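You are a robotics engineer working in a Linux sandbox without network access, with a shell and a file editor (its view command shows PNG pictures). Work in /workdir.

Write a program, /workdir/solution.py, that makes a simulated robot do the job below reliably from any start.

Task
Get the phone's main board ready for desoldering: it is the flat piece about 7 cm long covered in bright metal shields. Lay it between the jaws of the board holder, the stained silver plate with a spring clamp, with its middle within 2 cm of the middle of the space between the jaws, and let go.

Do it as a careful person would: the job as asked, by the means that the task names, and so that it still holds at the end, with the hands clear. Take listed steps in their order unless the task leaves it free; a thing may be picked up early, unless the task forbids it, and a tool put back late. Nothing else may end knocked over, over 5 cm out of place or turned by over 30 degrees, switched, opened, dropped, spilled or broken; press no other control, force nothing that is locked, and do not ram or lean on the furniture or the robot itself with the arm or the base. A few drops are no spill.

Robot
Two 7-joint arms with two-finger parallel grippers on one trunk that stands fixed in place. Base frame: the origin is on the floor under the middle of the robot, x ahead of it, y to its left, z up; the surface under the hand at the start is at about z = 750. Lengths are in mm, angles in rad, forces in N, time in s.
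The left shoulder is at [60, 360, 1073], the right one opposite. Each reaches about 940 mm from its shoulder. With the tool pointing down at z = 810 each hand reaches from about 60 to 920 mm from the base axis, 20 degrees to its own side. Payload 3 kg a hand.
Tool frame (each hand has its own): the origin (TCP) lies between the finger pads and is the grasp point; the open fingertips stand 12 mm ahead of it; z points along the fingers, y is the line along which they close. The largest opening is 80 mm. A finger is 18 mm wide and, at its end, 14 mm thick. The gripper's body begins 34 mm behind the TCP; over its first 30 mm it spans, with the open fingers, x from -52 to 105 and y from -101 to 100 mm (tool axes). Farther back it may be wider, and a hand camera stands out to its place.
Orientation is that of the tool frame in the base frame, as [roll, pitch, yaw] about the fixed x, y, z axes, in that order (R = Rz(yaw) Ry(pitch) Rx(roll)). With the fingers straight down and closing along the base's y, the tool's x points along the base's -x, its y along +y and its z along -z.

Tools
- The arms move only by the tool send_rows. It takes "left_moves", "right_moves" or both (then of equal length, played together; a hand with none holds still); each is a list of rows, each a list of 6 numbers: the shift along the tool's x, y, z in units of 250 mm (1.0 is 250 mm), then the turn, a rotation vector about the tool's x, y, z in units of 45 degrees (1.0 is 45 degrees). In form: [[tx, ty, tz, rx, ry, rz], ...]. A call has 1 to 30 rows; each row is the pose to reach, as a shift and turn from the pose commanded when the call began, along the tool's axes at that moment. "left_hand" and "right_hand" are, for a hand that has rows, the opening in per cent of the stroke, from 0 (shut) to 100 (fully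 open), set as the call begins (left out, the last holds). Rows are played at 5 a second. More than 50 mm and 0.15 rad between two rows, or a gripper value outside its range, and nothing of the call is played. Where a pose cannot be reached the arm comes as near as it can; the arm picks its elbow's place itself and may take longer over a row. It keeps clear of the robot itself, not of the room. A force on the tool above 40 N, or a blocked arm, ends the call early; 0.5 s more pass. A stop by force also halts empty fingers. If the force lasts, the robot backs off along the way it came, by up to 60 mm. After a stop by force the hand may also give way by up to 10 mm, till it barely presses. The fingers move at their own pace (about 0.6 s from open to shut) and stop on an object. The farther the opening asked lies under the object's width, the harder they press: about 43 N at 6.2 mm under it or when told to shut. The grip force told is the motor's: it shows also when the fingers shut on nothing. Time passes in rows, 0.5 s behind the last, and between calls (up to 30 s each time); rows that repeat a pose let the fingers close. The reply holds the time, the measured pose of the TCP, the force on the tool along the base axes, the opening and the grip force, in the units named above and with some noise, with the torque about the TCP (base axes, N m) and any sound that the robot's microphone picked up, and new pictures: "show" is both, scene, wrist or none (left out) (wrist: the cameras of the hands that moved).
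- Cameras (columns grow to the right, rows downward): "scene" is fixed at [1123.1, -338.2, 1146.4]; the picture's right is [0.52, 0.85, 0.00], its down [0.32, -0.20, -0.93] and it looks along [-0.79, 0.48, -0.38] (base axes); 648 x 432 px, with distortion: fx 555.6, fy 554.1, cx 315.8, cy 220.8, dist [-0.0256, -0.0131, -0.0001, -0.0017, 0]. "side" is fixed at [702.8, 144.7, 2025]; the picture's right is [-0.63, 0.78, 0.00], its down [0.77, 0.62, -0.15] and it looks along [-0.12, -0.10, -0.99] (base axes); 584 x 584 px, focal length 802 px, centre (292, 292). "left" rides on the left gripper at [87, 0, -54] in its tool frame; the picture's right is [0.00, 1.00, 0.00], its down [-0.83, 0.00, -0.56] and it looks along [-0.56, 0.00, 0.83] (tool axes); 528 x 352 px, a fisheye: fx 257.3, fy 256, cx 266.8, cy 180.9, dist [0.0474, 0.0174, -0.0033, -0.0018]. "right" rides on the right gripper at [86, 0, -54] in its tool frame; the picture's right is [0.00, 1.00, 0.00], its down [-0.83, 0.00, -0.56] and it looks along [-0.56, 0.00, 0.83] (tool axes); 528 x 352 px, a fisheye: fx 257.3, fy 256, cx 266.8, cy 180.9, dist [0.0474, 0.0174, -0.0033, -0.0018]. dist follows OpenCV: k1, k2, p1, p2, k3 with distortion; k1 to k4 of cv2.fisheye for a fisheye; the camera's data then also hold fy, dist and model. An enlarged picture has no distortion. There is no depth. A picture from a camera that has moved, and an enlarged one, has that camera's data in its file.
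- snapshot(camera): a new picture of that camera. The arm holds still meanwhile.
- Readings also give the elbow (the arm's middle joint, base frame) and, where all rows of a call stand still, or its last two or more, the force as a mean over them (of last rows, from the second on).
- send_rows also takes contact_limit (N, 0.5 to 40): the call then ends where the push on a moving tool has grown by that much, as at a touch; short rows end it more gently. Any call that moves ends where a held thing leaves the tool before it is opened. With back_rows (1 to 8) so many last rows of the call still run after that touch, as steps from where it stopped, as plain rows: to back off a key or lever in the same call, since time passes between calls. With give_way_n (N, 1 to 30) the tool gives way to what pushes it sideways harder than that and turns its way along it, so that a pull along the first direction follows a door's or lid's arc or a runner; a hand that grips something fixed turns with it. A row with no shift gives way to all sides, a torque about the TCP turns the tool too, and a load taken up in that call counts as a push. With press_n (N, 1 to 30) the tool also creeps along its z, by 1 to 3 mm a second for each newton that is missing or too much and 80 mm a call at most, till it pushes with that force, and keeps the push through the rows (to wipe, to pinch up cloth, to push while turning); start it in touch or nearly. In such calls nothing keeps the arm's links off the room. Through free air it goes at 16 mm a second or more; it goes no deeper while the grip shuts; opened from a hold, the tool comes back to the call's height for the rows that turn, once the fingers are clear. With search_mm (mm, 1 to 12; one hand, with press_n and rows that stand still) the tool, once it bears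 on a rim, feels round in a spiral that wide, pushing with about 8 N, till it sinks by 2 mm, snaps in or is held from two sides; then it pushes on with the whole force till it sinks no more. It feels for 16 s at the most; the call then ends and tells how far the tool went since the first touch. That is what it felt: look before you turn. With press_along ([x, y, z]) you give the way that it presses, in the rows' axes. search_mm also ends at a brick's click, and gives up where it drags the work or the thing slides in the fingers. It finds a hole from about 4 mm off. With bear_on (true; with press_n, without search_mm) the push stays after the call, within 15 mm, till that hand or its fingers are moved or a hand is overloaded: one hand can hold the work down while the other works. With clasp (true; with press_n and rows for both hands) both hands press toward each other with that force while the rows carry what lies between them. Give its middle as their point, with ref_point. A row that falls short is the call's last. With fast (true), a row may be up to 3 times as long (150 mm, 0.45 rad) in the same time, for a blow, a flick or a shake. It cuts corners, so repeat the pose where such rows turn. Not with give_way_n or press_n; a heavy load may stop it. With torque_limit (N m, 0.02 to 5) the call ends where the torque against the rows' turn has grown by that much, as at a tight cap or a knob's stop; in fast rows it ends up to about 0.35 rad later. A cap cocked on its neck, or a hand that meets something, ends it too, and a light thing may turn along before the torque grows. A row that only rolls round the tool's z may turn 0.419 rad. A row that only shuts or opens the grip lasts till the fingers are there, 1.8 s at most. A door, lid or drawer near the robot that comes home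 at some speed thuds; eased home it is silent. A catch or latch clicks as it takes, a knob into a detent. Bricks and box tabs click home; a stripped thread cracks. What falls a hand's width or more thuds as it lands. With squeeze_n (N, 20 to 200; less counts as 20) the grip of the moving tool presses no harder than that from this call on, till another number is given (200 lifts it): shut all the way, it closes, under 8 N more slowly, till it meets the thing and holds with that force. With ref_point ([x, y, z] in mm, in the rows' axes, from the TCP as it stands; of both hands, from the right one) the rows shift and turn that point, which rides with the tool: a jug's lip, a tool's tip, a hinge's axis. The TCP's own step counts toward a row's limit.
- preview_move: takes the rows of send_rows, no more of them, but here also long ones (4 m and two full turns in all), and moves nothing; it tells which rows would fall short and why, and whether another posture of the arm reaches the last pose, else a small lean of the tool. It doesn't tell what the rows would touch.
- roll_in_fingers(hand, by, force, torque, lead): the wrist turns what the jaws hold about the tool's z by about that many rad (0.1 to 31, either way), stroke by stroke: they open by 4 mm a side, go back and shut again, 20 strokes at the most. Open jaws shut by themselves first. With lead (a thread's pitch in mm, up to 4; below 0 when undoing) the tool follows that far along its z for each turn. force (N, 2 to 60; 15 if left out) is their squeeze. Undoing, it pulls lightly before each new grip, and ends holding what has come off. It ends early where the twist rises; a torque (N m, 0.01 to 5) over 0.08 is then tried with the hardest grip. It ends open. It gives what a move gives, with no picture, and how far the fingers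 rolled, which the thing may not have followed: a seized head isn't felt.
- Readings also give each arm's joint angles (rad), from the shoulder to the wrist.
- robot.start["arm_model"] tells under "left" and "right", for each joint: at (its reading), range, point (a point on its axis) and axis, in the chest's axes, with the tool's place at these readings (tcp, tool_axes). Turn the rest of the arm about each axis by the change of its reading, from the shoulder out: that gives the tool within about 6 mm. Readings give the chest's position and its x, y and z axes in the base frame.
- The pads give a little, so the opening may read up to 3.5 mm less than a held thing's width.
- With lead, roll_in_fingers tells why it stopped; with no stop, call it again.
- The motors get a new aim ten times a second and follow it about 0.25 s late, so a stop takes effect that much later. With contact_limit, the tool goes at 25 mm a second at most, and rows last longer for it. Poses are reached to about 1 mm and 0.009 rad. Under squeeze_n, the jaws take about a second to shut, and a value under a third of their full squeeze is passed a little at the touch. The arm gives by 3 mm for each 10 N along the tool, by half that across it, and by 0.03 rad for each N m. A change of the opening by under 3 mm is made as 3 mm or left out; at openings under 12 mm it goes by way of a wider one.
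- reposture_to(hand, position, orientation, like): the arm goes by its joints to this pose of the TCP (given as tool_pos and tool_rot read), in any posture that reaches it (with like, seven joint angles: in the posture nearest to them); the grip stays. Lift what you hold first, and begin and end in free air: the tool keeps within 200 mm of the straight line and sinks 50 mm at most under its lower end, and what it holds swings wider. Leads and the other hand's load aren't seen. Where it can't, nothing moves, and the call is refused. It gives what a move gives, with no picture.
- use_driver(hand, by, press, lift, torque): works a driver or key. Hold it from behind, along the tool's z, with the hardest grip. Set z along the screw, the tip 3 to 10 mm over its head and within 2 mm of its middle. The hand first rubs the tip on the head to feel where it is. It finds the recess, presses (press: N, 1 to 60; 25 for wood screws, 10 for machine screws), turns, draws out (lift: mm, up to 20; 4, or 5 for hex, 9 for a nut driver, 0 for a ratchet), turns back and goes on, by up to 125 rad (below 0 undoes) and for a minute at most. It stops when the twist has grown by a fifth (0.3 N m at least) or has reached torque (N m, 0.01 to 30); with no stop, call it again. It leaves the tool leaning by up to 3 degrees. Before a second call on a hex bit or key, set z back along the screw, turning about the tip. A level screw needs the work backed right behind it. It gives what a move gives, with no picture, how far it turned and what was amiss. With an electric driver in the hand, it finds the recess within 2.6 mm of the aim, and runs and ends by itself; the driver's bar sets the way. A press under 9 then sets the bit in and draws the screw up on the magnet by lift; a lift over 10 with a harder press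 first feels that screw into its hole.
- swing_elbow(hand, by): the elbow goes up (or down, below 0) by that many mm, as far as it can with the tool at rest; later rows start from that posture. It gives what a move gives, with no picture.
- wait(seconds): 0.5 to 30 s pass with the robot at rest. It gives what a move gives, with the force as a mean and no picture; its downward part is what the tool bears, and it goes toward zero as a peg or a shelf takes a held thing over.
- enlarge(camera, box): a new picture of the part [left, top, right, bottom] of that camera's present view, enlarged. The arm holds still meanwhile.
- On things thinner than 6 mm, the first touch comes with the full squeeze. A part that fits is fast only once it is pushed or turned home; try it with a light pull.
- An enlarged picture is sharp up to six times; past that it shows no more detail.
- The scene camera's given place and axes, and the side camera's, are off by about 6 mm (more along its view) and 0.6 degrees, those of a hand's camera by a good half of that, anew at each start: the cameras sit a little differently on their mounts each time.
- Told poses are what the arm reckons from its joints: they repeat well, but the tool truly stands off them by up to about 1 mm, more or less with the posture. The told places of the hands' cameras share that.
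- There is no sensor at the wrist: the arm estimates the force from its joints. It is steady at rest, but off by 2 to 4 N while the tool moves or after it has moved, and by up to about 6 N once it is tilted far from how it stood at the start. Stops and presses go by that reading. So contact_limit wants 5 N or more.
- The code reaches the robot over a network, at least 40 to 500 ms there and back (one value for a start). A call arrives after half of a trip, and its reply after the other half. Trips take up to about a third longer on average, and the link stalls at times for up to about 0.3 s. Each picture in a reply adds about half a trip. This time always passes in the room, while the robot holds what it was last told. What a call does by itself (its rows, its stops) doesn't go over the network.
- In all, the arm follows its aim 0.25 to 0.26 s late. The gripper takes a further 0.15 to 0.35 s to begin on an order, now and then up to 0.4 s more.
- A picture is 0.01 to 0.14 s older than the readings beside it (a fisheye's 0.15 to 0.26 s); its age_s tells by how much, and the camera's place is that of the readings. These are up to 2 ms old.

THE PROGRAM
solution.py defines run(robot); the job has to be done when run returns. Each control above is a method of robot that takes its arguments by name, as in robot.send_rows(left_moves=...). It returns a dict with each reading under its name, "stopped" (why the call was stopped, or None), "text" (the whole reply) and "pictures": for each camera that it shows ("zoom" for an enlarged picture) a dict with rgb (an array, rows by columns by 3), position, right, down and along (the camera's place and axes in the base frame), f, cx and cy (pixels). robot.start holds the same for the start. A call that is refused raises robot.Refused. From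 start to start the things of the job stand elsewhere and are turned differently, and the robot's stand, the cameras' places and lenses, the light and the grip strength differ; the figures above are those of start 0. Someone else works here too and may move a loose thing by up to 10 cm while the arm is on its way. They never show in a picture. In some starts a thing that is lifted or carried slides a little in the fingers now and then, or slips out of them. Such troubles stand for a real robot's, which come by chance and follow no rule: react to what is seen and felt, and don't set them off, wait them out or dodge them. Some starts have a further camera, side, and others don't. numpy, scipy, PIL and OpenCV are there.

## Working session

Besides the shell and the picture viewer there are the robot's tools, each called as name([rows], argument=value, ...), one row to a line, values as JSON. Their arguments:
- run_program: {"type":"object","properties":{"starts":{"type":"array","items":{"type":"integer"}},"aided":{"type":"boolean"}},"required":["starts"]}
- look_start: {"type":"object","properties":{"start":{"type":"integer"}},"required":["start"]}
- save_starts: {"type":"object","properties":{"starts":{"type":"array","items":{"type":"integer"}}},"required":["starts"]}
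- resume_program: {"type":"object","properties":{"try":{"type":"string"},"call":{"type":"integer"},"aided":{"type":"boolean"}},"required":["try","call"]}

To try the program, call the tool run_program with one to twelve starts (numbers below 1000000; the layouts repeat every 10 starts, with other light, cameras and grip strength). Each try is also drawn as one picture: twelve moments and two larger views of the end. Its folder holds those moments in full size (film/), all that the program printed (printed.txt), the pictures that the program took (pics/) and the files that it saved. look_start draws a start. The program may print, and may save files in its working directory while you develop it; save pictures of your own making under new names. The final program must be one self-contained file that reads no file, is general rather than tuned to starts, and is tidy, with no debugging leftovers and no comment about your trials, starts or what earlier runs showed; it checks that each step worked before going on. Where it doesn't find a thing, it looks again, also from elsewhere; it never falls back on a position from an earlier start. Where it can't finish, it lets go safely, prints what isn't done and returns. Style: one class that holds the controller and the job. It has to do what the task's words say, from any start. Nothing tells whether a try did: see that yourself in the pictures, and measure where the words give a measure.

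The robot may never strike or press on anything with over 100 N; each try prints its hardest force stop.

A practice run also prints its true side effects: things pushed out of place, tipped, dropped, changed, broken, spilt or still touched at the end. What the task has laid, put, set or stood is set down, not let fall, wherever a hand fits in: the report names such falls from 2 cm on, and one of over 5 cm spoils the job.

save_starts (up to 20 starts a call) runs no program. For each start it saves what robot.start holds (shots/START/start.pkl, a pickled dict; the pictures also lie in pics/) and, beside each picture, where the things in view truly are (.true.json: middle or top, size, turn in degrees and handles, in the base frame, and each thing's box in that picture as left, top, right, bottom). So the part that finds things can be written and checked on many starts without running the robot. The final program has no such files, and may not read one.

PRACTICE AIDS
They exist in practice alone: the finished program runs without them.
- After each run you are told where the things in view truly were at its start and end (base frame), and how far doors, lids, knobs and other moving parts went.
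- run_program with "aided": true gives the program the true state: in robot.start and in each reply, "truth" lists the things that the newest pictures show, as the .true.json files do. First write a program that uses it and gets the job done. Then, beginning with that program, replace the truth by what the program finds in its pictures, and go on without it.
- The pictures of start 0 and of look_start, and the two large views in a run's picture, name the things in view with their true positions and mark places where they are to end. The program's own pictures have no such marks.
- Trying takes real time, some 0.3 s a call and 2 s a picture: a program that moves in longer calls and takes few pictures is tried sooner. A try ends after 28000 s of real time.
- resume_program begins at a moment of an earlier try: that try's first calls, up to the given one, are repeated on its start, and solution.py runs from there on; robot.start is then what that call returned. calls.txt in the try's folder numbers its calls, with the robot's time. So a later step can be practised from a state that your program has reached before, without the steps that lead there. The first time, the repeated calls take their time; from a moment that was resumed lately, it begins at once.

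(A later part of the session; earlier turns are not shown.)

View /workdir/view/ends041.png

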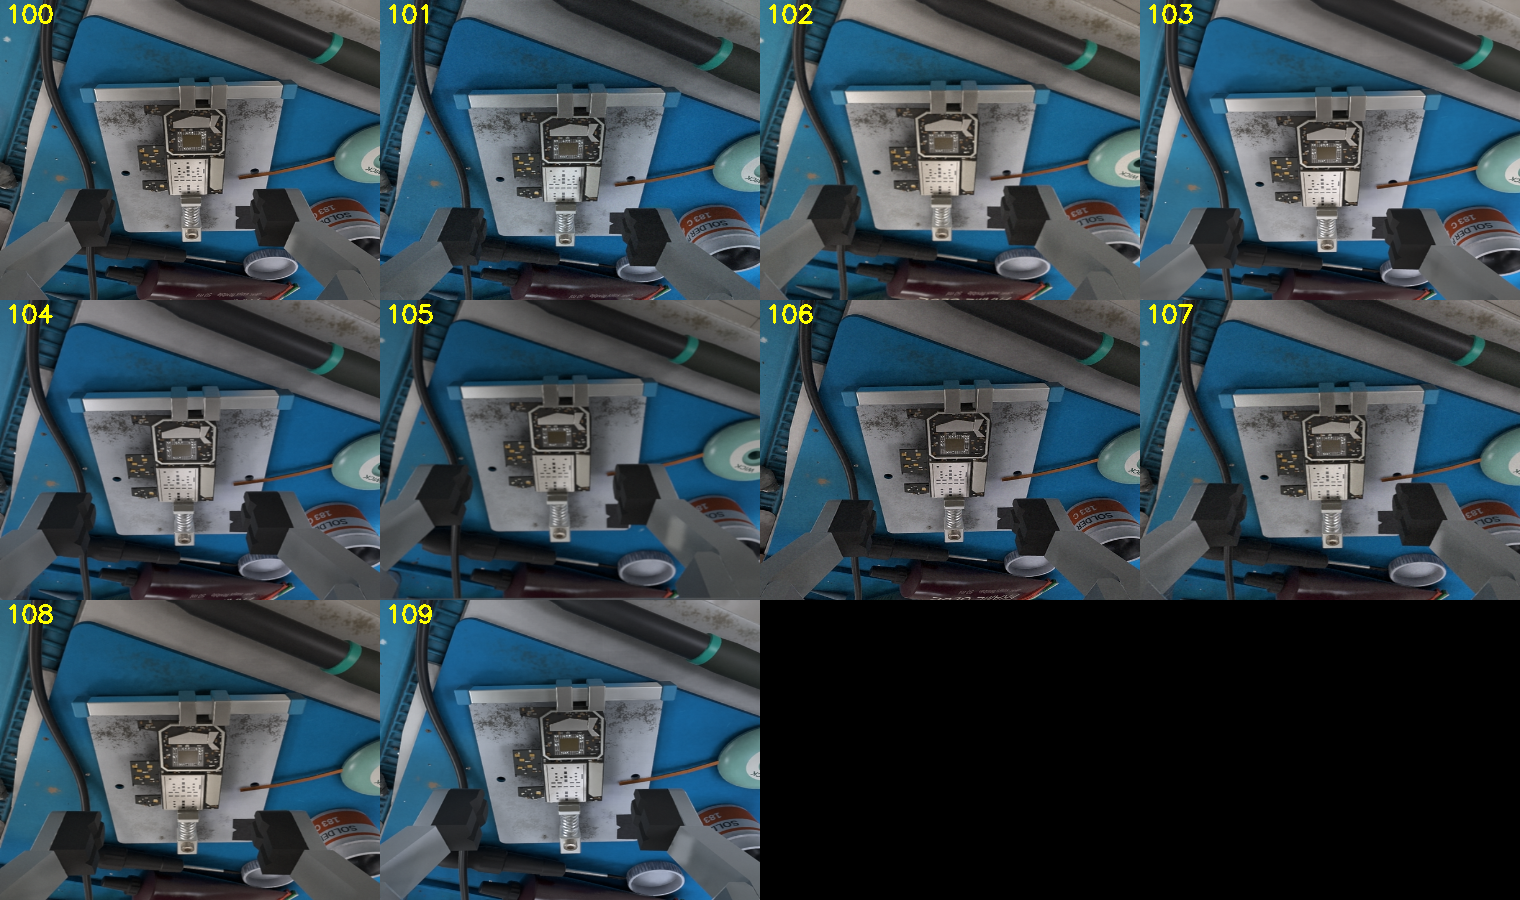

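run_program(starts=[210,221,232,243,254,265,276,287,298,309,312,324])

```text
start 210: the program ran to its end; ended at 246 s after 99 calls; force stops 0; side effects: none; picture: runs/042_start210/film.png
truly, at the start (base frame, mm): phone main board middle [612.0, -195.0, 754.0], turned -90.0 degrees; holder jaws top [543.0, 265.0, 772.0], turned -64.0 degrees; ring light thumbscrew middle [538.0, 407.0, 971.0], turned to -0.0 degrees (shut 0.0, open 360.0); zoom knob middle [522.0, 427.0, 997.0], turned to 0.0 degrees (shut 0.0, open 270.0); soldering iron middle [471.0, 305.0, 764.0], turned 180.0 degrees; focus knob middle [661.0, 374.0, 965.0], turned to -0.2 degrees (shut -300.0, open 300.0); holder jaw middle [569.0, 278.0, 771.0], slid to -3.0 (shut -3.0, open 8.0); board holder middle [560.0, 273.0, 769.0], turned -64.0 degrees; solder wick spool middle [511.0, 355.0, 764.0], turned -90.0 degrees; microscope head middle [562.0, 450.0, 1048.0], slid to -0.0 (shut -20.0, open 20.0); solder paste jar middle [566.0, 370.0, 775.0], turned 10.0 degrees; black screwdriver middle [644.0, 284.0, 768.0], turned -174.0 degrees; glue tube cap middle [666.0, 276.0, 776.0], turned 174.0 degrees; toothbrush middle [525.0, 117.0, 758.0], turned 129.0 degrees; crumpled tissue middle [600.0, 140.0, 760.0]; green chip middle [608.0, 394.0, 761.0], turned -94.0 degrees
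truly, at the end (base frame, mm): phone main board middle [546.0, 262.0, 773.0], turned -65.0 degrees; holder jaws top [544.0, 266.0, 772.0], turned -65.0 degrees; grey screwdriver middle [528.0, 43.0, 761.0], turned 125.0 degrees; flux syringe cap middle [529.0, 10.0, 762.0], turned 118.0 degrees; toothbrush middle [525.0, 117.0, 758.0], turned 129.0 degrees; used wick piece middle [551.0, 86.0, 753.0], turned -90.0 degrees; flux syringe middle [562.0, 28.0, 762.0], turned 118.0 degrees; earpiece speaker middle [554.0, -2.0, 754.0], turned -89.0 degrees; stencil case middle [512.0, -50.0, 754.0], turned -90.0 degrees; plastic pry pick middle [545.0, -50.0, 753.0], turned -90.0 degrees; steel spatula middle [608.0, 107.0, 755.0], turned 128.0 degrees; crumpled tissue middle [600.0, 140.0, 760.0]; charging board middle [627.0, 64.0, 754.0], turned -90.0 degrees; flex cable middle [633.0, 39.0, 755.0], turned -90.0 degrees; alcohol bottle cap middle [697.0, 62.0, 868.0], turned -138.0 degrees; phone battery middle [617.0, -30.0, 760.0], turned -91.0 degrees
truly, parts that move: ring light thumbscrew turns from 0 (shut) to 360 (open) degrees: -0 at the start, -0 to -0 on the way, -0 at the end; zoom knob turns from 0 (shut) to 270 (open) degrees: 0 at the start, 0 to 0 on the way, 0 at the end; focus knob turns from -300 (shut) to 300 (open) degrees: -0.2 at the start, -0.2 to -0.2 on the way, -0.2 at the end; holder jaw slides from -3 (shut) to 8 (open) mm: -3 at the start, -3 to 2.1 on the way, -0 at the end; microscope head slides from -20 (shut) to 20 (open) mm: -0 at the start, -0 to -0 on the way, -0 at the end; plate temperature dial turns from 0 (shut) to 270 (open) degrees: 0 at the start, 0 to 0 on the way, 0 at the end; copper wick root turns from -60 (shut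) to 60 (open) degrees: 2.2 at the start, 2.2 to 2.2 on the way, 2.2 at the end; tweezers arm turns from 0 (shut) to 3 (open) degrees: -0 at the start, -0 to -0 on the way, -0 at the end
attempt: the board has moved
The board is clamped between the jaws of the holder.

start 221: the program ran to its end; ended at 125 s after 60 calls; force stops 0; side effects: none; picture: runs/042_start221/film.png
truly, at the start (base frame, mm): phone main board middle [588.0, -278.0, 754.0], turned -90.0 degrees; holder jaws top [543.0, 165.0, 772.0], turned -64.0 degrees; ring light thumbscrew middle [538.0, 307.0, 971.0], turned to -0.0 degrees (shut 0.0, open 360.0); zoom knob middle [522.0, 327.0, 997.0], turned to 0.0 degrees (shut 0.0, open 270.0); focus knob middle [661.0, 274.0, 965.0], turned to -0.2 degrees (shut -300.0, open 300.0); microscope head middle [562.0, 350.0, 1048.0], slid to -0.0 (shut -20.0, open 20.0); ring light switch middle [630.0, 388.0, 1023.0], turned to 44.0 degrees (shut 0.0, open 44.0); holder jaw middle [569.0, 178.0, 771.0], slid to -3.0 (shut -3.0, open 8.0); board holder middle [560.0, 173.0, 769.0], turned -64.0 degrees; stencil case middle [512.0, -150.0, 754.0], turned -90.0 degrees; soldering iron middle [471.0, 205.0, 764.0], turned 180.0 degrees; plastic pry pick middle [545.0, -150.0, 753.0], turned -90.0 degrees; solder paste jar middle [566.0, 270.0, 775.0], turned 10.0 degrees; solder wick spool middle [511.0, 255.0, 764.0], turned -90.0 degrees; black screwdriver middle [644.0, 184.0, 768.0], turned -174.0 degrees; glue tube cap middle [666.0, 176.0, 776.0], turned 174.0 degrees
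truly, at the end (base frame, mm): phone main board middle [547.0, 161.0, 773.0], turned -65.0 degrees; holder jaws top [545.0, 166.0, 772.0], turned -65.0 degrees; toothbrush middle [525.0, 17.0, 758.0], turned 129.0 degrees; used wick piece middle [551.0, -14.0, 753.0], turned -90.0 degrees; soldering iron middle [471.0, 205.0, 764.0], turned 180.0 degrees; grey screwdriver middle [528.0, -57.0, 761.0], turned 125.0 degrees; board holder middle [562.0, 174.0, 769.0], turned -65.0 degrees; crumpled tissue middle [600.0, 40.0, 760.0]; holder jaw middle [573.0, 179.0, 771.0], slid to -0.0 (shut -3.0, open 8.0); zoom knob middle [522.0, 327.0, 997.0], turned to 0.0 degrees (shut 0.0, open 270.0); steel spatula middle [608.0, 7.0, 755.0], turned 128.0 degrees; flux syringe cap middle [529.0, -90.0, 762.0], turned 118.0 degrees; flux syringe middle [562.0, -72.0, 762.0], turned 118.0 degrees; copper wick end middle [550.0, 206.0, 765.0], turned to 0.0 degrees (shut -60.0, open 60.0); copper wick middle middle [540.0, 219.0, 764.0], turned to 0.2 degrees (shut -60.0, open 60.0); copper wick root middle [528.0, 231.0, 763.0], turned to 2.2 degrees (shut -60.0, open 60.0)
truly, parts that move: ring light thumbscrew turns from 0 (shut) to 360 (open) degrees: -0 at the start, -0 to -0 on the way, -0 at the end; zoom knob turns from 0 (shut) to 270 (open) degrees: 0 at the start, 0 to 0 on the way, 0 at the end; focus knob turns from -300 (shut) to 300 (open) degrees: -0.2 at the start, -0.2 to -0.2 on the way, -0.2 at the end; microscope head slides from -20 (shut) to 20 (open) mm: -0 at the start, -0 to -0 on the way, -0 at the end; ring light switch turns from 0 (shut) to 44 (open) degrees: 44 at the start, 44 to 44 on the way, 44 at the end; holder jaw slides from -3 (shut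) to 8 (open) mm: -3 at the start, -3 to 2.1 on the way, -0 at the end; tweezers arm turns from 0 (shut) to 3 (open) degrees: -0 at the start, -0 to -0 on the way, -0 at the end; copper wick end turns from -60 (shut) to 60 (open) degrees: 0 at the start, 0 to 0 on the way, 0 at the end
The board is clamped between the jaws of the holder.

start 232: the program ran to its end; ended at 169 s after 87 calls; force stops 0; side effects: none; picture: runs/042_start232/film.png
truly, at the start (base frame, mm): phone main board middle [607.0, -195.0, 754.0], turned -90.0 degrees; holder jaws top [543.0, 265.0, 772.0], turned -64.0 degrees; focus knob middle [661.0, 374.0, 965.0], turned to -0.2 degrees (shut -300.0, open 300.0); ring light thumbscrew middle [538.0, 407.0, 971.0], turned to -0.0 degrees (shut 0.0, open 360.0); zoom knob middle [522.0, 427.0, 997.0], turned to 0.0 degrees (shut 0.0, open 270.0); microscope head middle [562.0, 450.0, 1048.0], slid to -0.0 (shut -20.0, open 20.0); ring light switch middle [630.0, 489.0, 1023.0], turned to 44.0 degrees (shut 0.0, open 44.0); glue tube cap middle [666.0, 276.0, 776.0], turned 174.0 degrees; holder jaw middle [569.0, 278.0, 771.0], slid to -3.0 (shut -3.0, open 8.0); black screwdriver middle [644.0, 285.0, 768.0], turned -174.0 degrees; board holder middle [560.0, 273.0, 769.0], turned -64.0 degrees; glue tube middle [672.0, 335.0, 772.0], turned 174.0 degrees; copper wick end middle [550.0, 306.0, 765.0], turned to 0.0 degrees (shut -60.0, open 60.0); copper wick middle middle [540.0, 320.0, 764.0], turned to 0.2 degrees (shut -60.0, open 60.0); remover needle cap middle [706.0, 325.0, 772.0], turned 57.0 degrees; solder paste jar middle [566.0, 370.0, 775.0], turned 10.0 degrees
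truly, at the end (base frame, mm): phone main board middle [545.0, 262.0, 773.0], turned -64.0 degrees; holder jaws top [543.0, 265.0, 772.0], turned -64.0 degrees; grey screwdriver middle [528.0, 43.0, 761.0], turned 125.0 degrees; flux syringe cap middle [529.0, 10.0, 762.0], turned 118.0 degrees; toothbrush middle [525.0, 117.0, 758.0], turned 129.0 degrees; used wick piece middle [551.0, 86.0, 753.0], turned -90.0 degrees; flux syringe middle [562.0, 28.0, 762.0], turned 118.0 degrees; earpiece speaker middle [554.0, -2.0, 754.0], turned -89.0 degrees; stencil case middle [512.0, -50.0, 754.0], turned -90.0 degrees; plastic pry pick middle [545.0, -50.0, 753.0], turned -90.0 degrees; steel spatula middle [608.0, 107.0, 755.0], turned 128.0 degrees; crumpled tissue middle [600.0, 140.0, 760.0]; charging board middle [627.0, 64.0, 754.0], turned -90.0 degrees; flex cable middle [633.0, 39.0, 755.0], turned -90.0 degrees; phone battery middle [617.0, -30.0, 760.0], turned -91.0 degrees; alcohol bottle cap middle [697.0, 62.0, 868.0], turned -138.0 degrees
truly, parts that move: focus knob turns from -300 (shut) to 300 (open) degrees: -0.2 at the start, -0.2 to -0.2 on the way, -0.2 at the end; ring light thumbscrew turns from 0 (shut) to 360 (open) degrees: -0 at the start, -0 to -0 on the way, -0 at the end; zoom knob turns from 0 (shut) to 270 (open) degrees: 0 at the start, 0 to 0 on the way, 0 at the end; microscope head slides from -20 (shut) to 20 (open) mm: -0 at the start, -0 to -0 on the way, -0 at the end; ring light switch turns from 0 (shut) to 44 (open) degrees: 44 at the start, 44 to 44 on the way, 44 at the end; holder jaw slides from -3 (shut) to 8 (open) mm: -3 at the start, -3 to 1.2 on the way, -0.1 at the end; copper wick end turns from -60 (shut)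 to 60 (open) degrees: 0 at the start, 0 to 0 on the way, 0 at the end; copper wick middle turns from -60 (shut) to 60 (open) degrees: 0.2 at the start, 0.2 to 0.2 on the way, 0.2 at the end
The board is clamped between the jaws of the holder.

start 243: the program ran to its end; ended at 119 s after 55 calls; force stops 0; side effects: none; picture: runs/042_start243/film.png
truly, at the start (base frame, mm): phone main board middle [584.0, -218.0, 754.0], turned -90.0 degrees; holder jaws top [543.0, 215.0, 772.0], turned -64.0 degrees; focus knob middle [661.0, 324.0, 965.0], turned to -0.2 degrees (shut -300.0, open 300.0); ring light thumbscrew middle [538.0, 357.0, 971.0], turned to -0.0 degrees (shut 0.0, open 360.0); zoom knob middle [522.0, 377.0, 997.0], turned to 0.0 degrees (shut 0.0, open 270.0); holder jaw middle [569.0, 228.0, 771.0], slid to -3.0 (shut -3.0, open 8.0); board holder middle [560.0, 223.0, 769.0], turned -64.0 degrees; copper wick end middle [550.0, 256.0, 765.0], turned to 0.0 degrees (shut -60.0, open 60.0); copper wick middle middle [540.0, 269.0, 764.0], turned to 0.2 degrees (shut -60.0, open 60.0); black screwdriver middle [644.0, 234.0, 768.0], turned -174.0 degrees; glue tube cap middle [666.0, 226.0, 776.0], turned 174.0 degrees; copper wick root middle [528.0, 281.0, 763.0], turned to 2.2 degrees (shut -60.0, open 60.0); microscope head middle [562.0, 400.0, 1048.0], slid to -0.0 (shut -20.0, open 20.0); solder paste jar middle [566.0, 320.0, 775.0], turned 10.0 degrees; soldering iron middle [471.0, 255.0, 764.0], turned 180.0 degrees; solder wick spool middle [511.0, 305.0, 764.0], turned -90.0 degrees
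truly, at the end (base frame, mm): phone main board middle [545.0, 211.0, 773.0], turned -64.0 degrees; holder jaws top [543.0, 215.0, 772.0], turned -64.0 degrees; toothbrush middle [525.0, 67.0, 758.0], turned 129.0 degrees; grey screwdriver middle [528.0, -7.0, 761.0], turned 125.0 degrees; used wick piece middle [551.0, 36.0, 753.0], turned -90.0 degrees; flux syringe cap middle [529.0, -40.0, 762.0], turned 118.0 degrees; flux syringe middle [562.0, -22.0, 762.0], turned 118.0 degrees; crumpled tissue middle [600.0, 90.0, 760.0]; steel spatula middle [608.0, 57.0, 755.0], turned 128.0 degrees; earpiece speaker middle [554.0, -52.0, 754.0], turned -89.0 degrees; stencil case middle [512.0, -100.0, 754.0], turned -90.0 degrees; zoom knob middle [522.0, 377.0, 997.0], turned to 0.0 degrees (shut 0.0, open 270.0); soldering iron middle [471.0, 255.0, 764.0], turned 180.0 degrees; charging board middle [627.0, 14.0, 754.0], turned -90.0 degrees; board holder middle [560.0, 223.0, 769.0], turned -64.0 degrees; plastic pry pick middle [545.0, -100.0, 753.0], turned -90.0 degrees
truly, parts that move: focus knob turns from -300 (shut) to 300 (open) degrees: -0.2 at the start, -0.2 to -0.2 on the way, -0.2 at the end; ring light thumbscrew turns from 0 (shut) to 360 (open) degrees: -0 at the start, -0 to -0 on the way, -0 at the end; zoom knob turns from 0 (shut) to 270 (open) degrees: 0 at the start, 0 to 0 on the way, 0 at the end; holder jaw slides from -3 (shut) to 8 (open) mm: -3 at the start, -3 to 1.5 on the way, -0 at the end; copper wick end turns from -60 (shut) to 60 (open) degrees: 0 at the start, 0 to 0 on the way, 0 at the end; copper wick middle turns from -60 (shut) to 60 (open) degrees: 0.2 at the start, 0.2 to 0.2 on the way, 0.2 at the end; copper wick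 root turns from -60 (shut) to 60 (open) degrees: 2.2 at the start, 2.2 to 2.2 on the way, 2.2 at the end; microscope head slides from -20 (shut) to 20 (open) mm: -0 at the start, -0 to -0 on the way, -0 at the end
The board is clamped between the jaws of the holder.

start 254: the program ran to its end; ended at 113 s after 59 calls; force stops 0; side effects: none; picture: runs/042_start254/film.png
truly, at the start (base frame, mm): phone main board middle [581.0, -258.0, 754.0], turned -90.0 degrees; holder jaws top [543.0, 215.0, 772.0], turned -64.0 degrees; soldering iron middle [471.0, 255.0, 764.0], turned 180.0 degrees; board holder middle [560.0, 223.0, 769.0], turned -64.0 degrees; holder jaw middle [569.0, 228.0, 771.0], slid to -3.0 (shut -3.0, open 8.0); copper wick root middle [528.0, 281.0, 763.0], turned to 2.2 degrees (shut -60.0, open 60.0); copper wick middle middle [540.0, 269.0, 764.0], turned to 0.2 degrees (shut -60.0, open 60.0); copper wick end middle [550.0, 256.0, 765.0], turned to 0.0 degrees (shut -60.0, open 60.0); solder wick spool middle [511.0, 305.0, 764.0], turned -90.0 degrees; microscope head middle [562.0, 400.0, 1048.0], slid to -0.0 (shut -20.0, open 20.0); focus knob middle [661.0, 324.0, 965.0], turned to -0.2 degrees (shut -300.0, open 300.0); toothbrush middle [525.0, 67.0, 758.0], turned 129.0 degrees; solder paste jar middle [566.0, 320.0, 775.0], turned 10.0 degrees; crumpled tissue middle [600.0, 90.0, 760.0]; black screwdriver middle [644.0, 234.0, 768.0], turned -174.0 degrees; soldering iron cord middle [491.0, 145.0, 687.0]
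truly, at the end (base frame, mm): phone main board middle [547.0, 212.0, 773.0], turned -65.0 degrees; holder jaws top [546.0, 216.0, 772.0], turned -65.0 degrees; toothbrush middle [525.0, 67.0, 758.0], turned 129.0 degrees; grey screwdriver middle [528.0, -7.0, 761.0], turned 125.0 degrees; used wick piece middle [551.0, 36.0, 753.0], turned -90.0 degrees; flux syringe cap middle [529.0, -40.0, 762.0], turned 118.0 degrees; flux syringe middle [562.0, -22.0, 762.0], turned 118.0 degrees; crumpled tissue middle [600.0, 90.0, 760.0]; steel spatula middle [608.0, 57.0, 755.0], turned 128.0 degrees; earpiece speaker middle [554.0, -52.0, 754.0], turned -89.0 degrees; stencil case middle [512.0, -100.0, 754.0], turned -90.0 degrees; soldering iron middle [471.0, 255.0, 764.0], turned 180.0 degrees; charging board middle [627.0, 14.0, 754.0], turned -90.0 degrees; board holder middle [563.0, 224.0, 769.0], turned -65.0 degrees; plastic pry pick middle [545.0, -100.0, 753.0], turned -90.0 degrees; green film scrap middle [637.0, 44.0, 753.0], turned -90.0 degrees
truly, parts that move: holder jaw slides from -3 (shut) to 8 (open) mm: -3 at the start, -3 to 2.9 on the way, -0 at the end; copper wick root turns from -60 (shut) to 60 (open) degrees: 2.2 at the start, 2.2 to 2.4 on the way, 2.4 at the end; copper wick middle turns from -60 (shut) to 60 (open) degrees: 0.2 at the start, 0.2 to 0.2 on the way, 0.2 at the end; copper wick end turns from -60 (shut) to 60 (open) degrees: 0 at the start, 0 to 0 on the way, 0 at the end; microscope head slides from -20 (shut) to 20 (open) mm: -0 at the start, -0 to -0 on the way, -0 at the end; focus knob turns from -300 (shut) to 300 (open) degrees: -0.2 at the start, -0.2 to -0.2 on the way, -0.2 at the end; ring light thumbscrew turns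 from 0 (shut) to 360 (open) degrees: -0 at the start, -0 to -0 on the way, -0 at the end; tweezers arm turns from 0 (shut) to 3 (open) degrees: -0 at the start, -0 to -0 on the way, -0 at the end
The board is clamped between the jaws of the holder.

start 265: the program ran to its end; ended at 106 s after 57 calls; force stops 0; side effects: none; picture: runs/042_start265/film.png
truly, at the start (base frame, mm): phone main board middle [543.0, -255.0, 754.0], turned -90.0 degrees; holder jaws top [493.0, 215.0, 772.0], turned -64.0 degrees; ring light thumbscrew middle [488.0, 357.0, 971.0], turned to -0.0 degrees (shut 0.0, open 360.0); zoom knob middle [472.0, 377.0, 997.0], turned to 0.0 degrees (shut 0.0, open 270.0); focus knob middle [611.0, 324.0, 965.0], turned to -0.2 degrees (shut -300.0, open 300.0); microscope head middle [512.0, 400.0, 1048.0], slid to -0.0 (shut -20.0, open 20.0); holder jaw middle [519.0, 228.0, 771.0], slid to -3.0 (shut -3.0, open 8.0); board holder middle [510.0, 223.0, 769.0], turned -64.0 degrees; copper wick end middle [500.0, 256.0, 765.0], turned to 0.0 degrees (shut -60.0, open 60.0); copper wick middle middle [490.0, 269.0, 764.0], turned to 0.2 degrees (shut -60.0, open 60.0); copper wick root middle [478.0, 281.0, 763.0], turned to 2.2 degrees (shut -60.0, open 60.0); solder paste jar middle [516.0, 320.0, 775.0], turned 10.0 degrees; glue tube cap middle [616.0, 226.0, 776.0], turned 174.0 degrees; black screwdriver middle [594.0, 234.0, 768.0], turned -174.0 degrees; soldering iron middle [421.0, 255.0, 764.0], turned 180.0 degrees; solder wick spool middle [461.0, 305.0, 764.0], turned -90.0 degrees
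truly, at the end (base frame, mm): phone main board middle [495.0, 211.0, 773.0], turned -64.0 degrees; holder jaws top [493.0, 215.0, 772.0], turned -64.0 degrees; toothbrush middle [475.0, 67.0, 758.0], turned 129.0 degrees; grey screwdriver middle [478.0, -7.0, 761.0], turned 125.0 degrees; used wick piece middle [501.0, 36.0, 753.0], turned -90.0 degrees; flux syringe middle [512.0, -22.0, 762.0], turned 118.0 degrees; flux syringe cap middle [479.0, -40.0, 762.0], turned 118.0 degrees; crumpled tissue middle [550.0, 90.0, 760.0]; zoom knob middle [472.0, 377.0, 997.0], turned to 0.0 degrees (shut 0.0, open 270.0); steel spatula middle [558.0, 57.0, 755.0], turned 128.0 degrees; ring light thumbscrew middle [488.0, 357.0, 971.0], turned to -0.0 degrees (shut 0.0, open 360.0); alcohol bottle cap middle [647.0, 12.0, 868.0], turned -138.0 degrees; earpiece speaker middle [504.0, -52.0, 754.0], turned -89.0 degrees; charging board middle [577.0, 14.0, 754.0], turned -90.0 degrees; green film scrap middle [587.0, 44.0, 753.0], turned -90.0 degrees; flex cable middle [583.0, -11.0, 755.0], turned -90.0 degrees
truly, parts that move: ring light thumbscrew turns from 0 (shut) to 360 (open) degrees: -0 at the start, -0 to -0 on the way, -0 at the end; zoom knob turns from 0 (shut) to 270 (open) degrees: 0 at the start, 0 to 0 on the way, 0 at the end; focus knob turns from -300 (shut) to 300 (open) degrees: -0.2 at the start, -0.2 to -0.2 on the way, -0.2 at the end; microscope head slides from -20 (shut) to 20 (open) mm: -0 at the start, -0 to -0 on the way, -0 at the end; holder jaw slides from -3 (shut) to 8 (open) mm: -3 at the start, -3 to 1.3 on the way, -0.1 at the end; copper wick end turns from -60 (shut) to 60 (open) degrees: 0 at the start, 0 to 0 on the way, 0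 at the end; copper wick middle turns from -60 (shut) to 60 (open) degrees: 0.2 at the start, 0.2 to 0.2 on the way, 0.2 at the end; copper wick root turns from -60 (shut) to 60 (open) degrees: 2.2 at the start, 2.2 to 2.2 on the way, 2.2 at the end
The board is clamped between the jaws of the holder.

start 276: the program ran to its end; ended at 103 s after 59 calls; force stops 0; side effects: none; picture: runs/042_start276/film.png
truly, at the start (base frame, mm): phone main board middle [609.0, -259.0, 754.0], turned -90.0 degrees; holder jaws top [543.0, 165.0, 772.0], turned -64.0 degrees; ring light thumbscrew middle [538.0, 307.0, 971.0], turned to -0.0 degrees (shut 0.0, open 360.0); zoom knob middle [522.0, 327.0, 997.0], turned to 0.0 degrees (shut 0.0, open 270.0); microscope head middle [562.0, 350.0, 1048.0], slid to -0.0 (shut -20.0, open 20.0); focus knob middle [661.0, 274.0, 965.0], turned to -0.2 degrees (shut -300.0, open 300.0); soldering iron middle [471.0, 205.0, 764.0], turned 180.0 degrees; solder wick spool middle [511.0, 255.0, 764.0], turned -90.0 degrees; ring light switch middle [630.0, 388.0, 1023.0], turned to 44.0 degrees (shut 0.0, open 44.0); holder jaw middle [569.0, 178.0, 771.0], slid to -3.0 (shut -3.0, open 8.0); board holder middle [560.0, 173.0, 769.0], turned -64.0 degrees; solder paste jar middle [566.0, 270.0, 775.0], turned 10.0 degrees; stencil case middle [512.0, -150.0, 754.0], turned -90.0 degrees; plastic pry pick middle [545.0, -150.0, 753.0], turned -90.0 degrees; grey chip middle [596.0, 308.0, 761.0], turned -94.0 degrees; flux syringe cap middle [529.0, -90.0, 762.0], turned 118.0 degrees
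truly, at the end (base frame, mm): phone main board middle [545.0, 161.0, 773.0], turned -65.0 degrees; holder jaws top [543.0, 165.0, 772.0], turned -64.0 degrees; toothbrush middle [525.0, 17.0, 758.0], turned 129.0 degrees; soldering iron middle [471.0, 205.0, 764.0], turned 180.0 degrees; used wick piece middle [551.0, -14.0, 753.0], turned -90.0 degrees; grey screwdriver middle [528.0, -57.0, 761.0], turned 125.0 degrees; board holder middle [560.0, 173.0, 769.0], turned -64.0 degrees; crumpled tissue middle [600.0, 40.0, 760.0]; holder jaw middle [571.0, 179.0, 771.0], slid to -0.0 (shut -3.0, open 8.0); zoom knob middle [522.0, 327.0, 997.0], turned to 0.0 degrees (shut 0.0, open 270.0); flux syringe cap middle [529.0, -90.0, 762.0], turned 118.0 degrees; steel spatula middle [608.0, 7.0, 755.0], turned 128.0 degrees; flux syringe middle [562.0, -72.0, 762.0], turned 118.0 degrees; copper wick end middle [550.0, 206.0, 765.0], turned to 0.0 degrees (shut -60.0, open 60.0); copper wick middle middle [540.0, 219.0, 764.0], turned to 0.2 degrees (shut -60.0, open 60.0); soldering iron cord middle [491.0, 95.0, 687.0]
truly, parts that move: ring light thumbscrew turns from 0 (shut) to 360 (open) degrees: -0 at the start, -0 to -0 on the way, -0 at the end; zoom knob turns from 0 (shut) to 270 (open) degrees: 0 at the start, 0 to 0 on the way, 0 at the end; microscope head slides from -20 (shut) to 20 (open) mm: -0 at the start, -0 to -0 on the way, -0 at the end; focus knob turns from -300 (shut) to 300 (open) degrees: -0.2 at the start, -0.2 to -0.2 on the way, -0.2 at the end; ring light switch turns from 0 (shut) to 44 (open) degrees: 44 at the start, 44 to 44 on the way, 44 at the end; holder jaw slides from -3 (shut) to 8 (open) mm: -3 at the start, -3 to 1 on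 the way, -0 at the end; tweezers arm turns from 0 (shut) to 3 (open) degrees: -0 at the start, -0 to -0 on the way, -0 at the end; copper wick middle turns from -60 (shut) to 60 (open) degrees: 0.2 at the start, 0.2 to 0.2 on the way, 0.2 at the end
The board is clamped between the jaws of the holder.

start 287: the program ran to its end; ended at 167 s after 83 calls; force stops 0; side effects: none; picture: runs/042_start287/film.png
truly, at the start (base frame, mm): phone main board middle [617.0, -266.0, 754.0], turned -90.0 degrees; holder jaws top [543.0, 215.0, 772.0], turned -64.0 degrees; zoom knob middle [522.0, 377.0, 997.0], turned to 0.0 degrees (shut 0.0, open 270.0); ring light thumbscrew middle [538.0, 357.0, 971.0], turned to -0.0 degrees (shut 0.0, open 360.0); microscope head middle [562.0, 400.0, 1048.0], slid to -0.0 (shut -20.0, open 20.0); focus knob middle [661.0, 324.0, 965.0], turned to -0.2 degrees (shut -300.0, open 300.0); stencil case middle [512.0, -100.0, 754.0], turned -90.0 degrees; plastic pry pick middle [545.0, -100.0, 753.0], turned -90.0 degrees; phone battery middle [617.0, -80.0, 760.0], turned -91.0 degrees; flux syringe cap middle [529.0, -40.0, 762.0], turned 118.0 degrees; earpiece speaker middle [554.0, -52.0, 754.0], turned -89.0 degrees; opened phone middle [629.0, -82.0, 757.0], turned -91.0 degrees; grey screwdriver middle [528.0, -7.0, 761.0], turned 125.0 degrees; flux syringe middle [562.0, -22.0, 762.0], turned 118.0 degrees; marker pen middle [703.0, -128.0, 757.0], turned -1.0 degrees; holder jaw middle [569.0, 228.0, 771.0], slid to -3.0 (shut -3.0, open 8.0)
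truly, at the end (base frame, mm): phone main board middle [542.0, 207.0, 773.0], turned -65.0 degrees; holder jaws top [540.0, 211.0, 772.0], turned -65.0 degrees; toothbrush middle [525.0, 67.0, 758.0], turned 129.0 degrees; grey screwdriver middle [528.0, -7.0, 761.0], turned 125.0 degrees; used wick piece middle [551.0, 36.0, 753.0], turned -90.0 degrees; flux syringe cap middle [529.0, -40.0, 762.0], turned 118.0 degrees; flux syringe middle [562.0, -22.0, 762.0], turned 118.0 degrees; crumpled tissue middle [600.0, 90.0, 760.0]; earpiece speaker middle [554.0, -52.0, 754.0], turned -89.0 degrees; steel spatula middle [608.0, 57.0, 755.0], turned 128.0 degrees; stencil case middle [512.0, -100.0, 754.0], turned -90.0 degrees; zoom knob middle [522.0, 377.0, 997.0], turned to 0.0 degrees (shut 0.0, open 270.0); soldering iron middle [471.0, 255.0, 764.0], turned 180.0 degrees; board holder middle [557.0, 219.0, 769.0], turned -65.0 degrees; plastic pry pick middle [545.0, -100.0, 753.0], turned -90.0 degrees; charging board middle [627.0, 14.0, 754.0], turned -90.0 degrees
truly, parts that move: zoom knob turns from 0 (shut) to 270 (open) degrees: 0 at the start, 0 to 0 on the way, 0 at the end; ring light thumbscrew turns from 0 (shut) to 360 (open) degrees: -0 at the start, -0 to -0 on the way, -0 at the end; microscope head slides from -20 (shut) to 20 (open) mm: -0 at the start, -0 to -0 on the way, -0 at the end; focus knob turns from -300 (shut) to 300 (open) degrees: -0.2 at the start, -0.2 to -0.2 on the way, -0.2 at the end; holder jaw slides from -3 (shut) to 8 (open) mm: -3 at the start, -3 to 4 on the way, -0 at the end; copper wick end turns from -60 (shut) to 60 (open) degrees: 0 at the start, 0 to 0 on the way, 0 at the end; copper wick middle turns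 from -60 (shut) to 60 (open) degrees: 0.2 at the start, 0.2 to 0.2 on the way, 0.2 at the end; tweezers arm turns from 0 (shut) to 3 (open) degrees: -0 at the start, -0 to -0 on the way, -0 at the end
withdraw: the arm fell short
The board is clamped between the jaws of the holder.

start 298: the program ran to its end; ended at 103 s after 55 calls; force stops 0; side effects: none; picture: runs/042_start298/film.png
truly, at the start (base frame, mm): phone main board middle [616.0, -245.0, 754.0], turned -90.0 degrees; holder jaws top [543.0, 215.0, 772.0], turned -64.0 degrees; ring light thumbscrew middle [538.0, 357.0, 971.0], turned to -0.0 degrees (shut 0.0, open 360.0); zoom knob middle [522.0, 377.0, 997.0], turned to 0.0 degrees (shut 0.0, open 270.0); focus knob middle [661.0, 324.0, 965.0], turned to -0.2 degrees (shut -300.0, open 300.0); microscope head middle [562.0, 400.0, 1048.0], slid to -0.0 (shut -20.0, open 20.0); stencil case middle [512.0, -100.0, 754.0], turned -90.0 degrees; plastic pry pick middle [545.0, -100.0, 753.0], turned -90.0 degrees; alcohol bottle cap middle [697.0, 12.0, 868.0], turned -138.0 degrees; holder jaw middle [569.0, 228.0, 771.0], slid to -3.0 (shut -3.0, open 8.0); ring light switch middle [630.0, 438.0, 1023.0], turned to 44.0 degrees (shut 0.0, open 44.0); board holder middle [560.0, 223.0, 769.0], turned -64.0 degrees; flux syringe cap middle [529.0, -40.0, 762.0], turned 118.0 degrees; phone battery middle [617.0, -80.0, 760.0], turned -91.0 degrees; earpiece speaker middle [554.0, -52.0, 754.0], turned -89.0 degrees; soldering iron middle [471.0, 255.0, 764.0], turned 180.0 degrees
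truly, at the end (base frame, mm): phone main board middle [546.0, 212.0, 773.0], turned -65.0 degrees; holder jaws top [544.0, 216.0, 772.0], turned -64.0 degrees; toothbrush middle [525.0, 67.0, 758.0], turned 129.0 degrees; grey screwdriver middle [528.0, -7.0, 761.0], turned 125.0 degrees; used wick piece middle [551.0, 36.0, 753.0], turned -90.0 degrees; flux syringe cap middle [529.0, -40.0, 762.0], turned 118.0 degrees; flux syringe middle [562.0, -22.0, 762.0], turned 118.0 degrees; crumpled tissue middle [600.0, 90.0, 760.0]; steel spatula middle [608.0, 57.0, 755.0], turned 128.0 degrees; earpiece speaker middle [554.0, -52.0, 754.0], turned -89.0 degrees; stencil case middle [512.0, -100.0, 754.0], turned -90.0 degrees; zoom knob middle [522.0, 377.0, 997.0], turned to 0.0 degrees (shut 0.0, open 270.0); soldering iron middle [471.0, 255.0, 764.0], turned 180.0 degrees; charging board middle [627.0, 14.0, 754.0], turned -90.0 degrees; board holder middle [561.0, 224.0, 769.0], turned -64.0 degrees; plastic pry pick middle [545.0, -100.0, 753.0], turned -90.0 degrees
truly, parts that move: ring light thumbscrew turns from 0 (shut) to 360 (open) degrees: -0 at the start, -0 to -0 on the way, -0 at the end; zoom knob turns from 0 (shut) to 270 (open) degrees: 0 at the start, 0 to 0 on the way, 0 at the end; focus knob turns from -300 (shut) to 300 (open) degrees: -0.2 at the start, -0.2 to -0.2 on the way, -0.2 at the end; microscope head slides from -20 (shut) to 20 (open) mm: -0 at the start, -0 to -0 on the way, -0 at the end; holder jaw slides from -3 (shut) to 8 (open) mm: -3 at the start, -3 to 1.4 on the way, -0 at the end; ring light switch turns from 0 (shut) to 44 (open) degrees: 44 at the start, 44 to 44 on the way, 44 at the end; tweezers arm turns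 from 0 (shut) to 3 (open) degrees: -0 at the start, -0 to -0 on the way, -0 at the end; copper wick end turns from -60 (shut) to 60 (open) degrees: 0 at the start, 0 to 0 on the way, 0 at the end
The board is clamped between the jaws of the holder.

start 309: the program ran to its end; ended at 136 s after 59 calls; force stops 0; side effects: none; picture: runs/042_start309/film.png
truly, at the start (base frame, mm): phone main board middle [587.0, -168.0, 754.0], turned -90.0 degrees; holder jaws top [543.0, 265.0, 772.0], turned -64.0 degrees; ring light thumbscrew middle [538.0, 407.0, 971.0], turned to -0.0 degrees (shut 0.0, open 360.0); zoom knob middle [522.0, 427.0, 997.0], turned to 0.0 degrees (shut 0.0, open 270.0); microscope head middle [562.0, 450.0, 1048.0], slid to -0.0 (shut -20.0, open 20.0); soldering iron middle [471.0, 305.0, 764.0], turned 180.0 degrees; solder wick spool middle [511.0, 355.0, 764.0], turned -90.0 degrees; board holder middle [560.0, 273.0, 769.0], turned -64.0 degrees; focus knob middle [661.0, 374.0, 965.0], turned to -0.2 degrees (shut -300.0, open 300.0); holder jaw middle [569.0, 278.0, 771.0], slid to -3.0 (shut -3.0, open 8.0); solder paste jar middle [566.0, 370.0, 775.0], turned 10.0 degrees; stencil case middle [512.0, -50.0, 754.0], turned -90.0 degrees; toothbrush middle [525.0, 117.0, 758.0], turned 129.0 degrees; plastic pry pick middle [545.0, -50.0, 753.0], turned -90.0 degrees; phone battery middle [617.0, -30.0, 760.0], turned -91.0 degrees; opened phone middle [629.0, -32.0, 757.0], turned -91.0 degrees
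truly, at the end (base frame, mm): phone main board middle [545.0, 261.0, 773.0], turned -64.0 degrees; holder jaws top [543.0, 265.0, 772.0], turned -64.0 degrees; grey screwdriver middle [528.0, 43.0, 761.0], turned 125.0 degrees; flux syringe cap middle [529.0, 10.0, 762.0], turned 118.0 degrees; toothbrush middle [525.0, 117.0, 758.0], turned 129.0 degrees; used wick piece middle [551.0, 86.0, 753.0], turned -90.0 degrees; flux syringe middle [562.0, 28.0, 762.0], turned 118.0 degrees; earpiece speaker middle [554.0, -2.0, 754.0], turned -89.0 degrees; stencil case middle [512.0, -50.0, 754.0], turned -90.0 degrees; plastic pry pick middle [545.0, -50.0, 753.0], turned -90.0 degrees; steel spatula middle [608.0, 107.0, 755.0], turned 128.0 degrees; crumpled tissue middle [600.0, 140.0, 760.0]; charging board middle [627.0, 64.0, 754.0], turned -90.0 degrees; flex cable middle [633.0, 39.0, 755.0], turned -90.0 degrees; phone battery middle [617.0, -30.0, 760.0], turned -91.0 degrees; alcohol bottle cap middle [697.0, 62.0, 868.0], turned -138.0 degrees
truly, parts that move: ring light thumbscrew turns from 0 (shut) to 360 (open) degrees: -0 at the start, -0 to -0 on the way, -0 at the end; zoom knob turns from 0 (shut) to 270 (open) degrees: 0 at the start, 0 to 0 on the way, 0 at the end; microscope head slides from -20 (shut) to 20 (open) mm: -0 at the start, -0 to -0 on the way, -0 at the end; focus knob turns from -300 (shut) to 300 (open) degrees: -0.2 at the start, -0.2 to -0.2 on the way, -0.2 at the end; holder jaw slides from -3 (shut) to 8 (open) mm: -3 at the start, -3 to 1 on the way, -0 at the end; plate temperature dial turns from 0 (shut) to 270 (open) degrees: 0 at the start, 0 to 0 on the way, 0 at the end; copper wick root turns from -60 (shut) to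 60 (open) degrees: 2.2 at the start, 2.2 to 2.2 on the way, 2.2 at the end; copper wick middle turns from -60 (shut) to 60 (open) degrees: 0.2 at the start, 0.2 to 0.2 on the way, 0.2 at the end
The board is clamped between the jaws of the holder.

start 312: the program ran to its end; ended at 178 s after 90 calls; force stops 0; side effects: none; picture: runs/042_start312/film.png
truly, at the start (base frame, mm): phone main board middle [607.0, -195.0, 754.0], turned -90.0 degrees; holder jaws top [543.0, 265.0, 772.0], turned -64.0 degrees; ring light thumbscrew middle [538.0, 407.0, 971.0], turned to -0.0 degrees (shut 0.0, open 360.0); zoom knob middle [522.0, 427.0, 997.0], turned to 0.0 degrees (shut 0.0, open 270.0); focus knob middle [661.0, 374.0, 965.0], turned to -0.2 degrees (shut -300.0, open 300.0); microscope head middle [562.0, 450.0, 1048.0], slid to -0.0 (shut -20.0, open 20.0); holder jaw middle [569.0, 278.0, 771.0], slid to -3.0 (shut -3.0, open 8.0); board holder middle [560.0, 273.0, 769.0], turned -64.0 degrees; soldering iron middle [471.0, 305.0, 764.0], turned 180.0 degrees; solder wick spool middle [511.0, 355.0, 764.0], turned -90.0 degrees; solder paste jar middle [566.0, 370.0, 775.0], turned 10.0 degrees; ring light switch middle [630.0, 488.0, 1023.0], turned to 44.0 degrees (shut 0.0, open 44.0); black screwdriver middle [644.0, 284.0, 768.0], turned -174.0 degrees; glue tube cap middle [666.0, 276.0, 776.0], turned 174.0 degrees; green chip middle [608.0, 394.0, 761.0], turned -94.0 degrees; paste jar lid middle [635.0, 369.0, 764.0], turned -90.0 degrees
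truly, at the end (base frame, mm): phone main board middle [545.0, 261.0, 773.0], turned -64.0 degrees; holder jaws top [543.0, 265.0, 772.0], turned -64.0 degrees; grey screwdriver middle [528.0, 43.0, 761.0], turned 125.0 degrees; flux syringe cap middle [529.0, 10.0, 762.0], turned 118.0 degrees; toothbrush middle [525.0, 117.0, 758.0], turned 129.0 degrees; used wick piece middle [551.0, 86.0, 753.0], turned -90.0 degrees; flux syringe middle [562.0, 28.0, 762.0], turned 118.0 degrees; earpiece speaker middle [554.0, -2.0, 754.0], turned -89.0 degrees; stencil case middle [512.0, -50.0, 754.0], turned -90.0 degrees; plastic pry pick middle [545.0, -50.0, 753.0], turned -90.0 degrees; steel spatula middle [608.0, 107.0, 755.0], turned 128.0 degrees; crumpled tissue middle [600.0, 140.0, 760.0]; charging board middle [627.0, 64.0, 754.0], turned -90.0 degrees; flex cable middle [633.0, 39.0, 755.0], turned -90.0 degrees; phone battery middle [617.0, -30.0, 760.0], turned -91.0 degrees; alcohol bottle cap middle [697.0, 62.0, 868.0], turned -138.0 degrees
truly, parts that move: ring light thumbscrew turns from 0 (shut) to 360 (open) degrees: -0 at the start, -0 to -0 on the way, -0 at the end; zoom knob turns from 0 (shut) to 270 (open) degrees: 0 at the start, 0 to 0 on the way, 0 at the end; focus knob turns from -300 (shut) to 300 (open) degrees: -0.2 at the start, -0.2 to -0.2 on the way, -0.2 at the end; microscope head slides from -20 (shut) to 20 (open) mm: -0 at the start, -0 to -0 on the way, -0 at the end; holder jaw slides from -3 (shut) to 8 (open) mm: -3 at the start, -3 to 1.2 on the way, -0 at the end; ring light switch turns from 0 (shut) to 44 (open) degrees: 44 at the start, 44 to 44 on the way, 44 at the end; plate temperature dial turns from 0 (shut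) to 270 (open) degrees: 0 at the start, 0 to 0 on the way, 0 at the end; copper wick root turns from -60 (shut) to 60 (open) degrees: 2.2 at the start, 2.2 to 2.2 on the way, 2.2 at the end
The board is clamped between the jaws of the holder.

start 324: the program ran to its end; ended at 105 s after 60 calls; force stops 0; side effects: none; picture: runs/042_start324/film.png
truly, at the start (base frame, mm): phone main board middle [581.0, -258.0, 754.0], turned -90.0 degrees; holder jaws top [543.0, 215.0, 772.0], turned -64.0 degrees; focus knob middle [661.0, 324.0, 965.0], turned to -0.2 degrees (shut -300.0, open 300.0); ring light thumbscrew middle [538.0, 357.0, 971.0], turned to -0.0 degrees (shut 0.0, open 360.0); microscope head middle [562.0, 400.0, 1048.0], slid to -0.0 (shut -20.0, open 20.0); zoom knob middle [522.0, 377.0, 997.0], turned to 0.0 degrees (shut 0.0, open 270.0); alcohol bottle cap middle [697.0, 12.0, 868.0], turned -138.0 degrees; steel dipping dish middle [705.0, -360.0, 764.0], turned -90.0 degrees; glue tube cap middle [666.0, 226.0, 776.0], turned 174.0 degrees; black screwdriver middle [644.0, 235.0, 768.0], turned -174.0 degrees; plastic pry pick middle [545.0, -100.0, 753.0], turned -90.0 degrees; stencil case middle [512.0, -100.0, 754.0], turned -90.0 degrees; clear dust cap middle [731.0, 170.0, 771.0], turned -85.0 degrees; remover needle cap middle [706.0, 275.0, 772.0], turned 57.0 degrees; iron temperature dial middle [785.0, 156.0, 787.0], turned to 180.0 degrees (shut 0.0, open 270.0); glue tube middle [672.0, 285.0, 772.0], turned 174.0 degrees
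truly, at the end (base frame, mm): phone main board middle [545.0, 212.0, 773.0], turned -64.0 degrees; holder jaws top [543.0, 215.0, 772.0], turned -64.0 degrees; toothbrush middle [525.0, 67.0, 758.0], turned 129.0 degrees; grey screwdriver middle [528.0, -7.0, 761.0], turned 125.0 degrees; used wick piece middle [551.0, 36.0, 753.0], turned -90.0 degrees; flux syringe cap middle [529.0, -40.0, 762.0], turned 118.0 degrees; flux syringe middle [562.0, -22.0, 762.0], turned 118.0 degrees; crumpled tissue middle [600.0, 90.0, 760.0]; steel spatula middle [608.0, 57.0, 755.0], turned 128.0 degrees; earpiece speaker middle [554.0, -52.0, 754.0], turned -89.0 degrees; stencil case middle [512.0, -100.0, 754.0], turned -90.0 degrees; zoom knob middle [522.0, 377.0, 997.0], turned to 0.0 degrees (shut 0.0, open 270.0); soldering iron middle [471.0, 255.0, 764.0], turned 180.0 degrees; charging board middle [627.0, 14.0, 754.0], turned -90.0 degrees; board holder middle [560.0, 223.0, 769.0], turned -64.0 degrees; plastic pry pick middle [545.0, -100.0, 753.0], turned -90.0 degrees
truly, parts that move: focus knob turns from -300 (shut) to 300 (open) degrees: -0.2 at the start, -0.2 to -0.2 on the way, -0.2 at the end; ring light thumbscrew turns from 0 (shut) to 360 (open) degrees: -0 at the start, -0 to -0 on the way, -0 at the end; microscope head slides from -20 (shut) to 20 (open) mm: -0 at the start, -0 to -0 on the way, -0 at the end; zoom knob turns from 0 (shut) to 270 (open) degrees: 0 at the start, 0 to 0 on the way, 0 at the end; iron temperature dial turns from 0 (shut) to 270 (open) degrees: 180 at the start, 180 to 180 on the way, 180 at the end; holder jaw slides from -3 (shut) to 8 (open) mm: -3 at the start, -3 to 1.3 on the way, -0 at the end; soldering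 station switch turns from 0 (shut) to 44 (open) degrees: -0 at the start, -0 to -0 on the way, -0 at the end; tweezers arm turns from 0 (shut) to 3 (open) degrees: -0 at the start, -0 to -0 on the way, -0 at the end
The board is clamped between the jaws of the holder.
```

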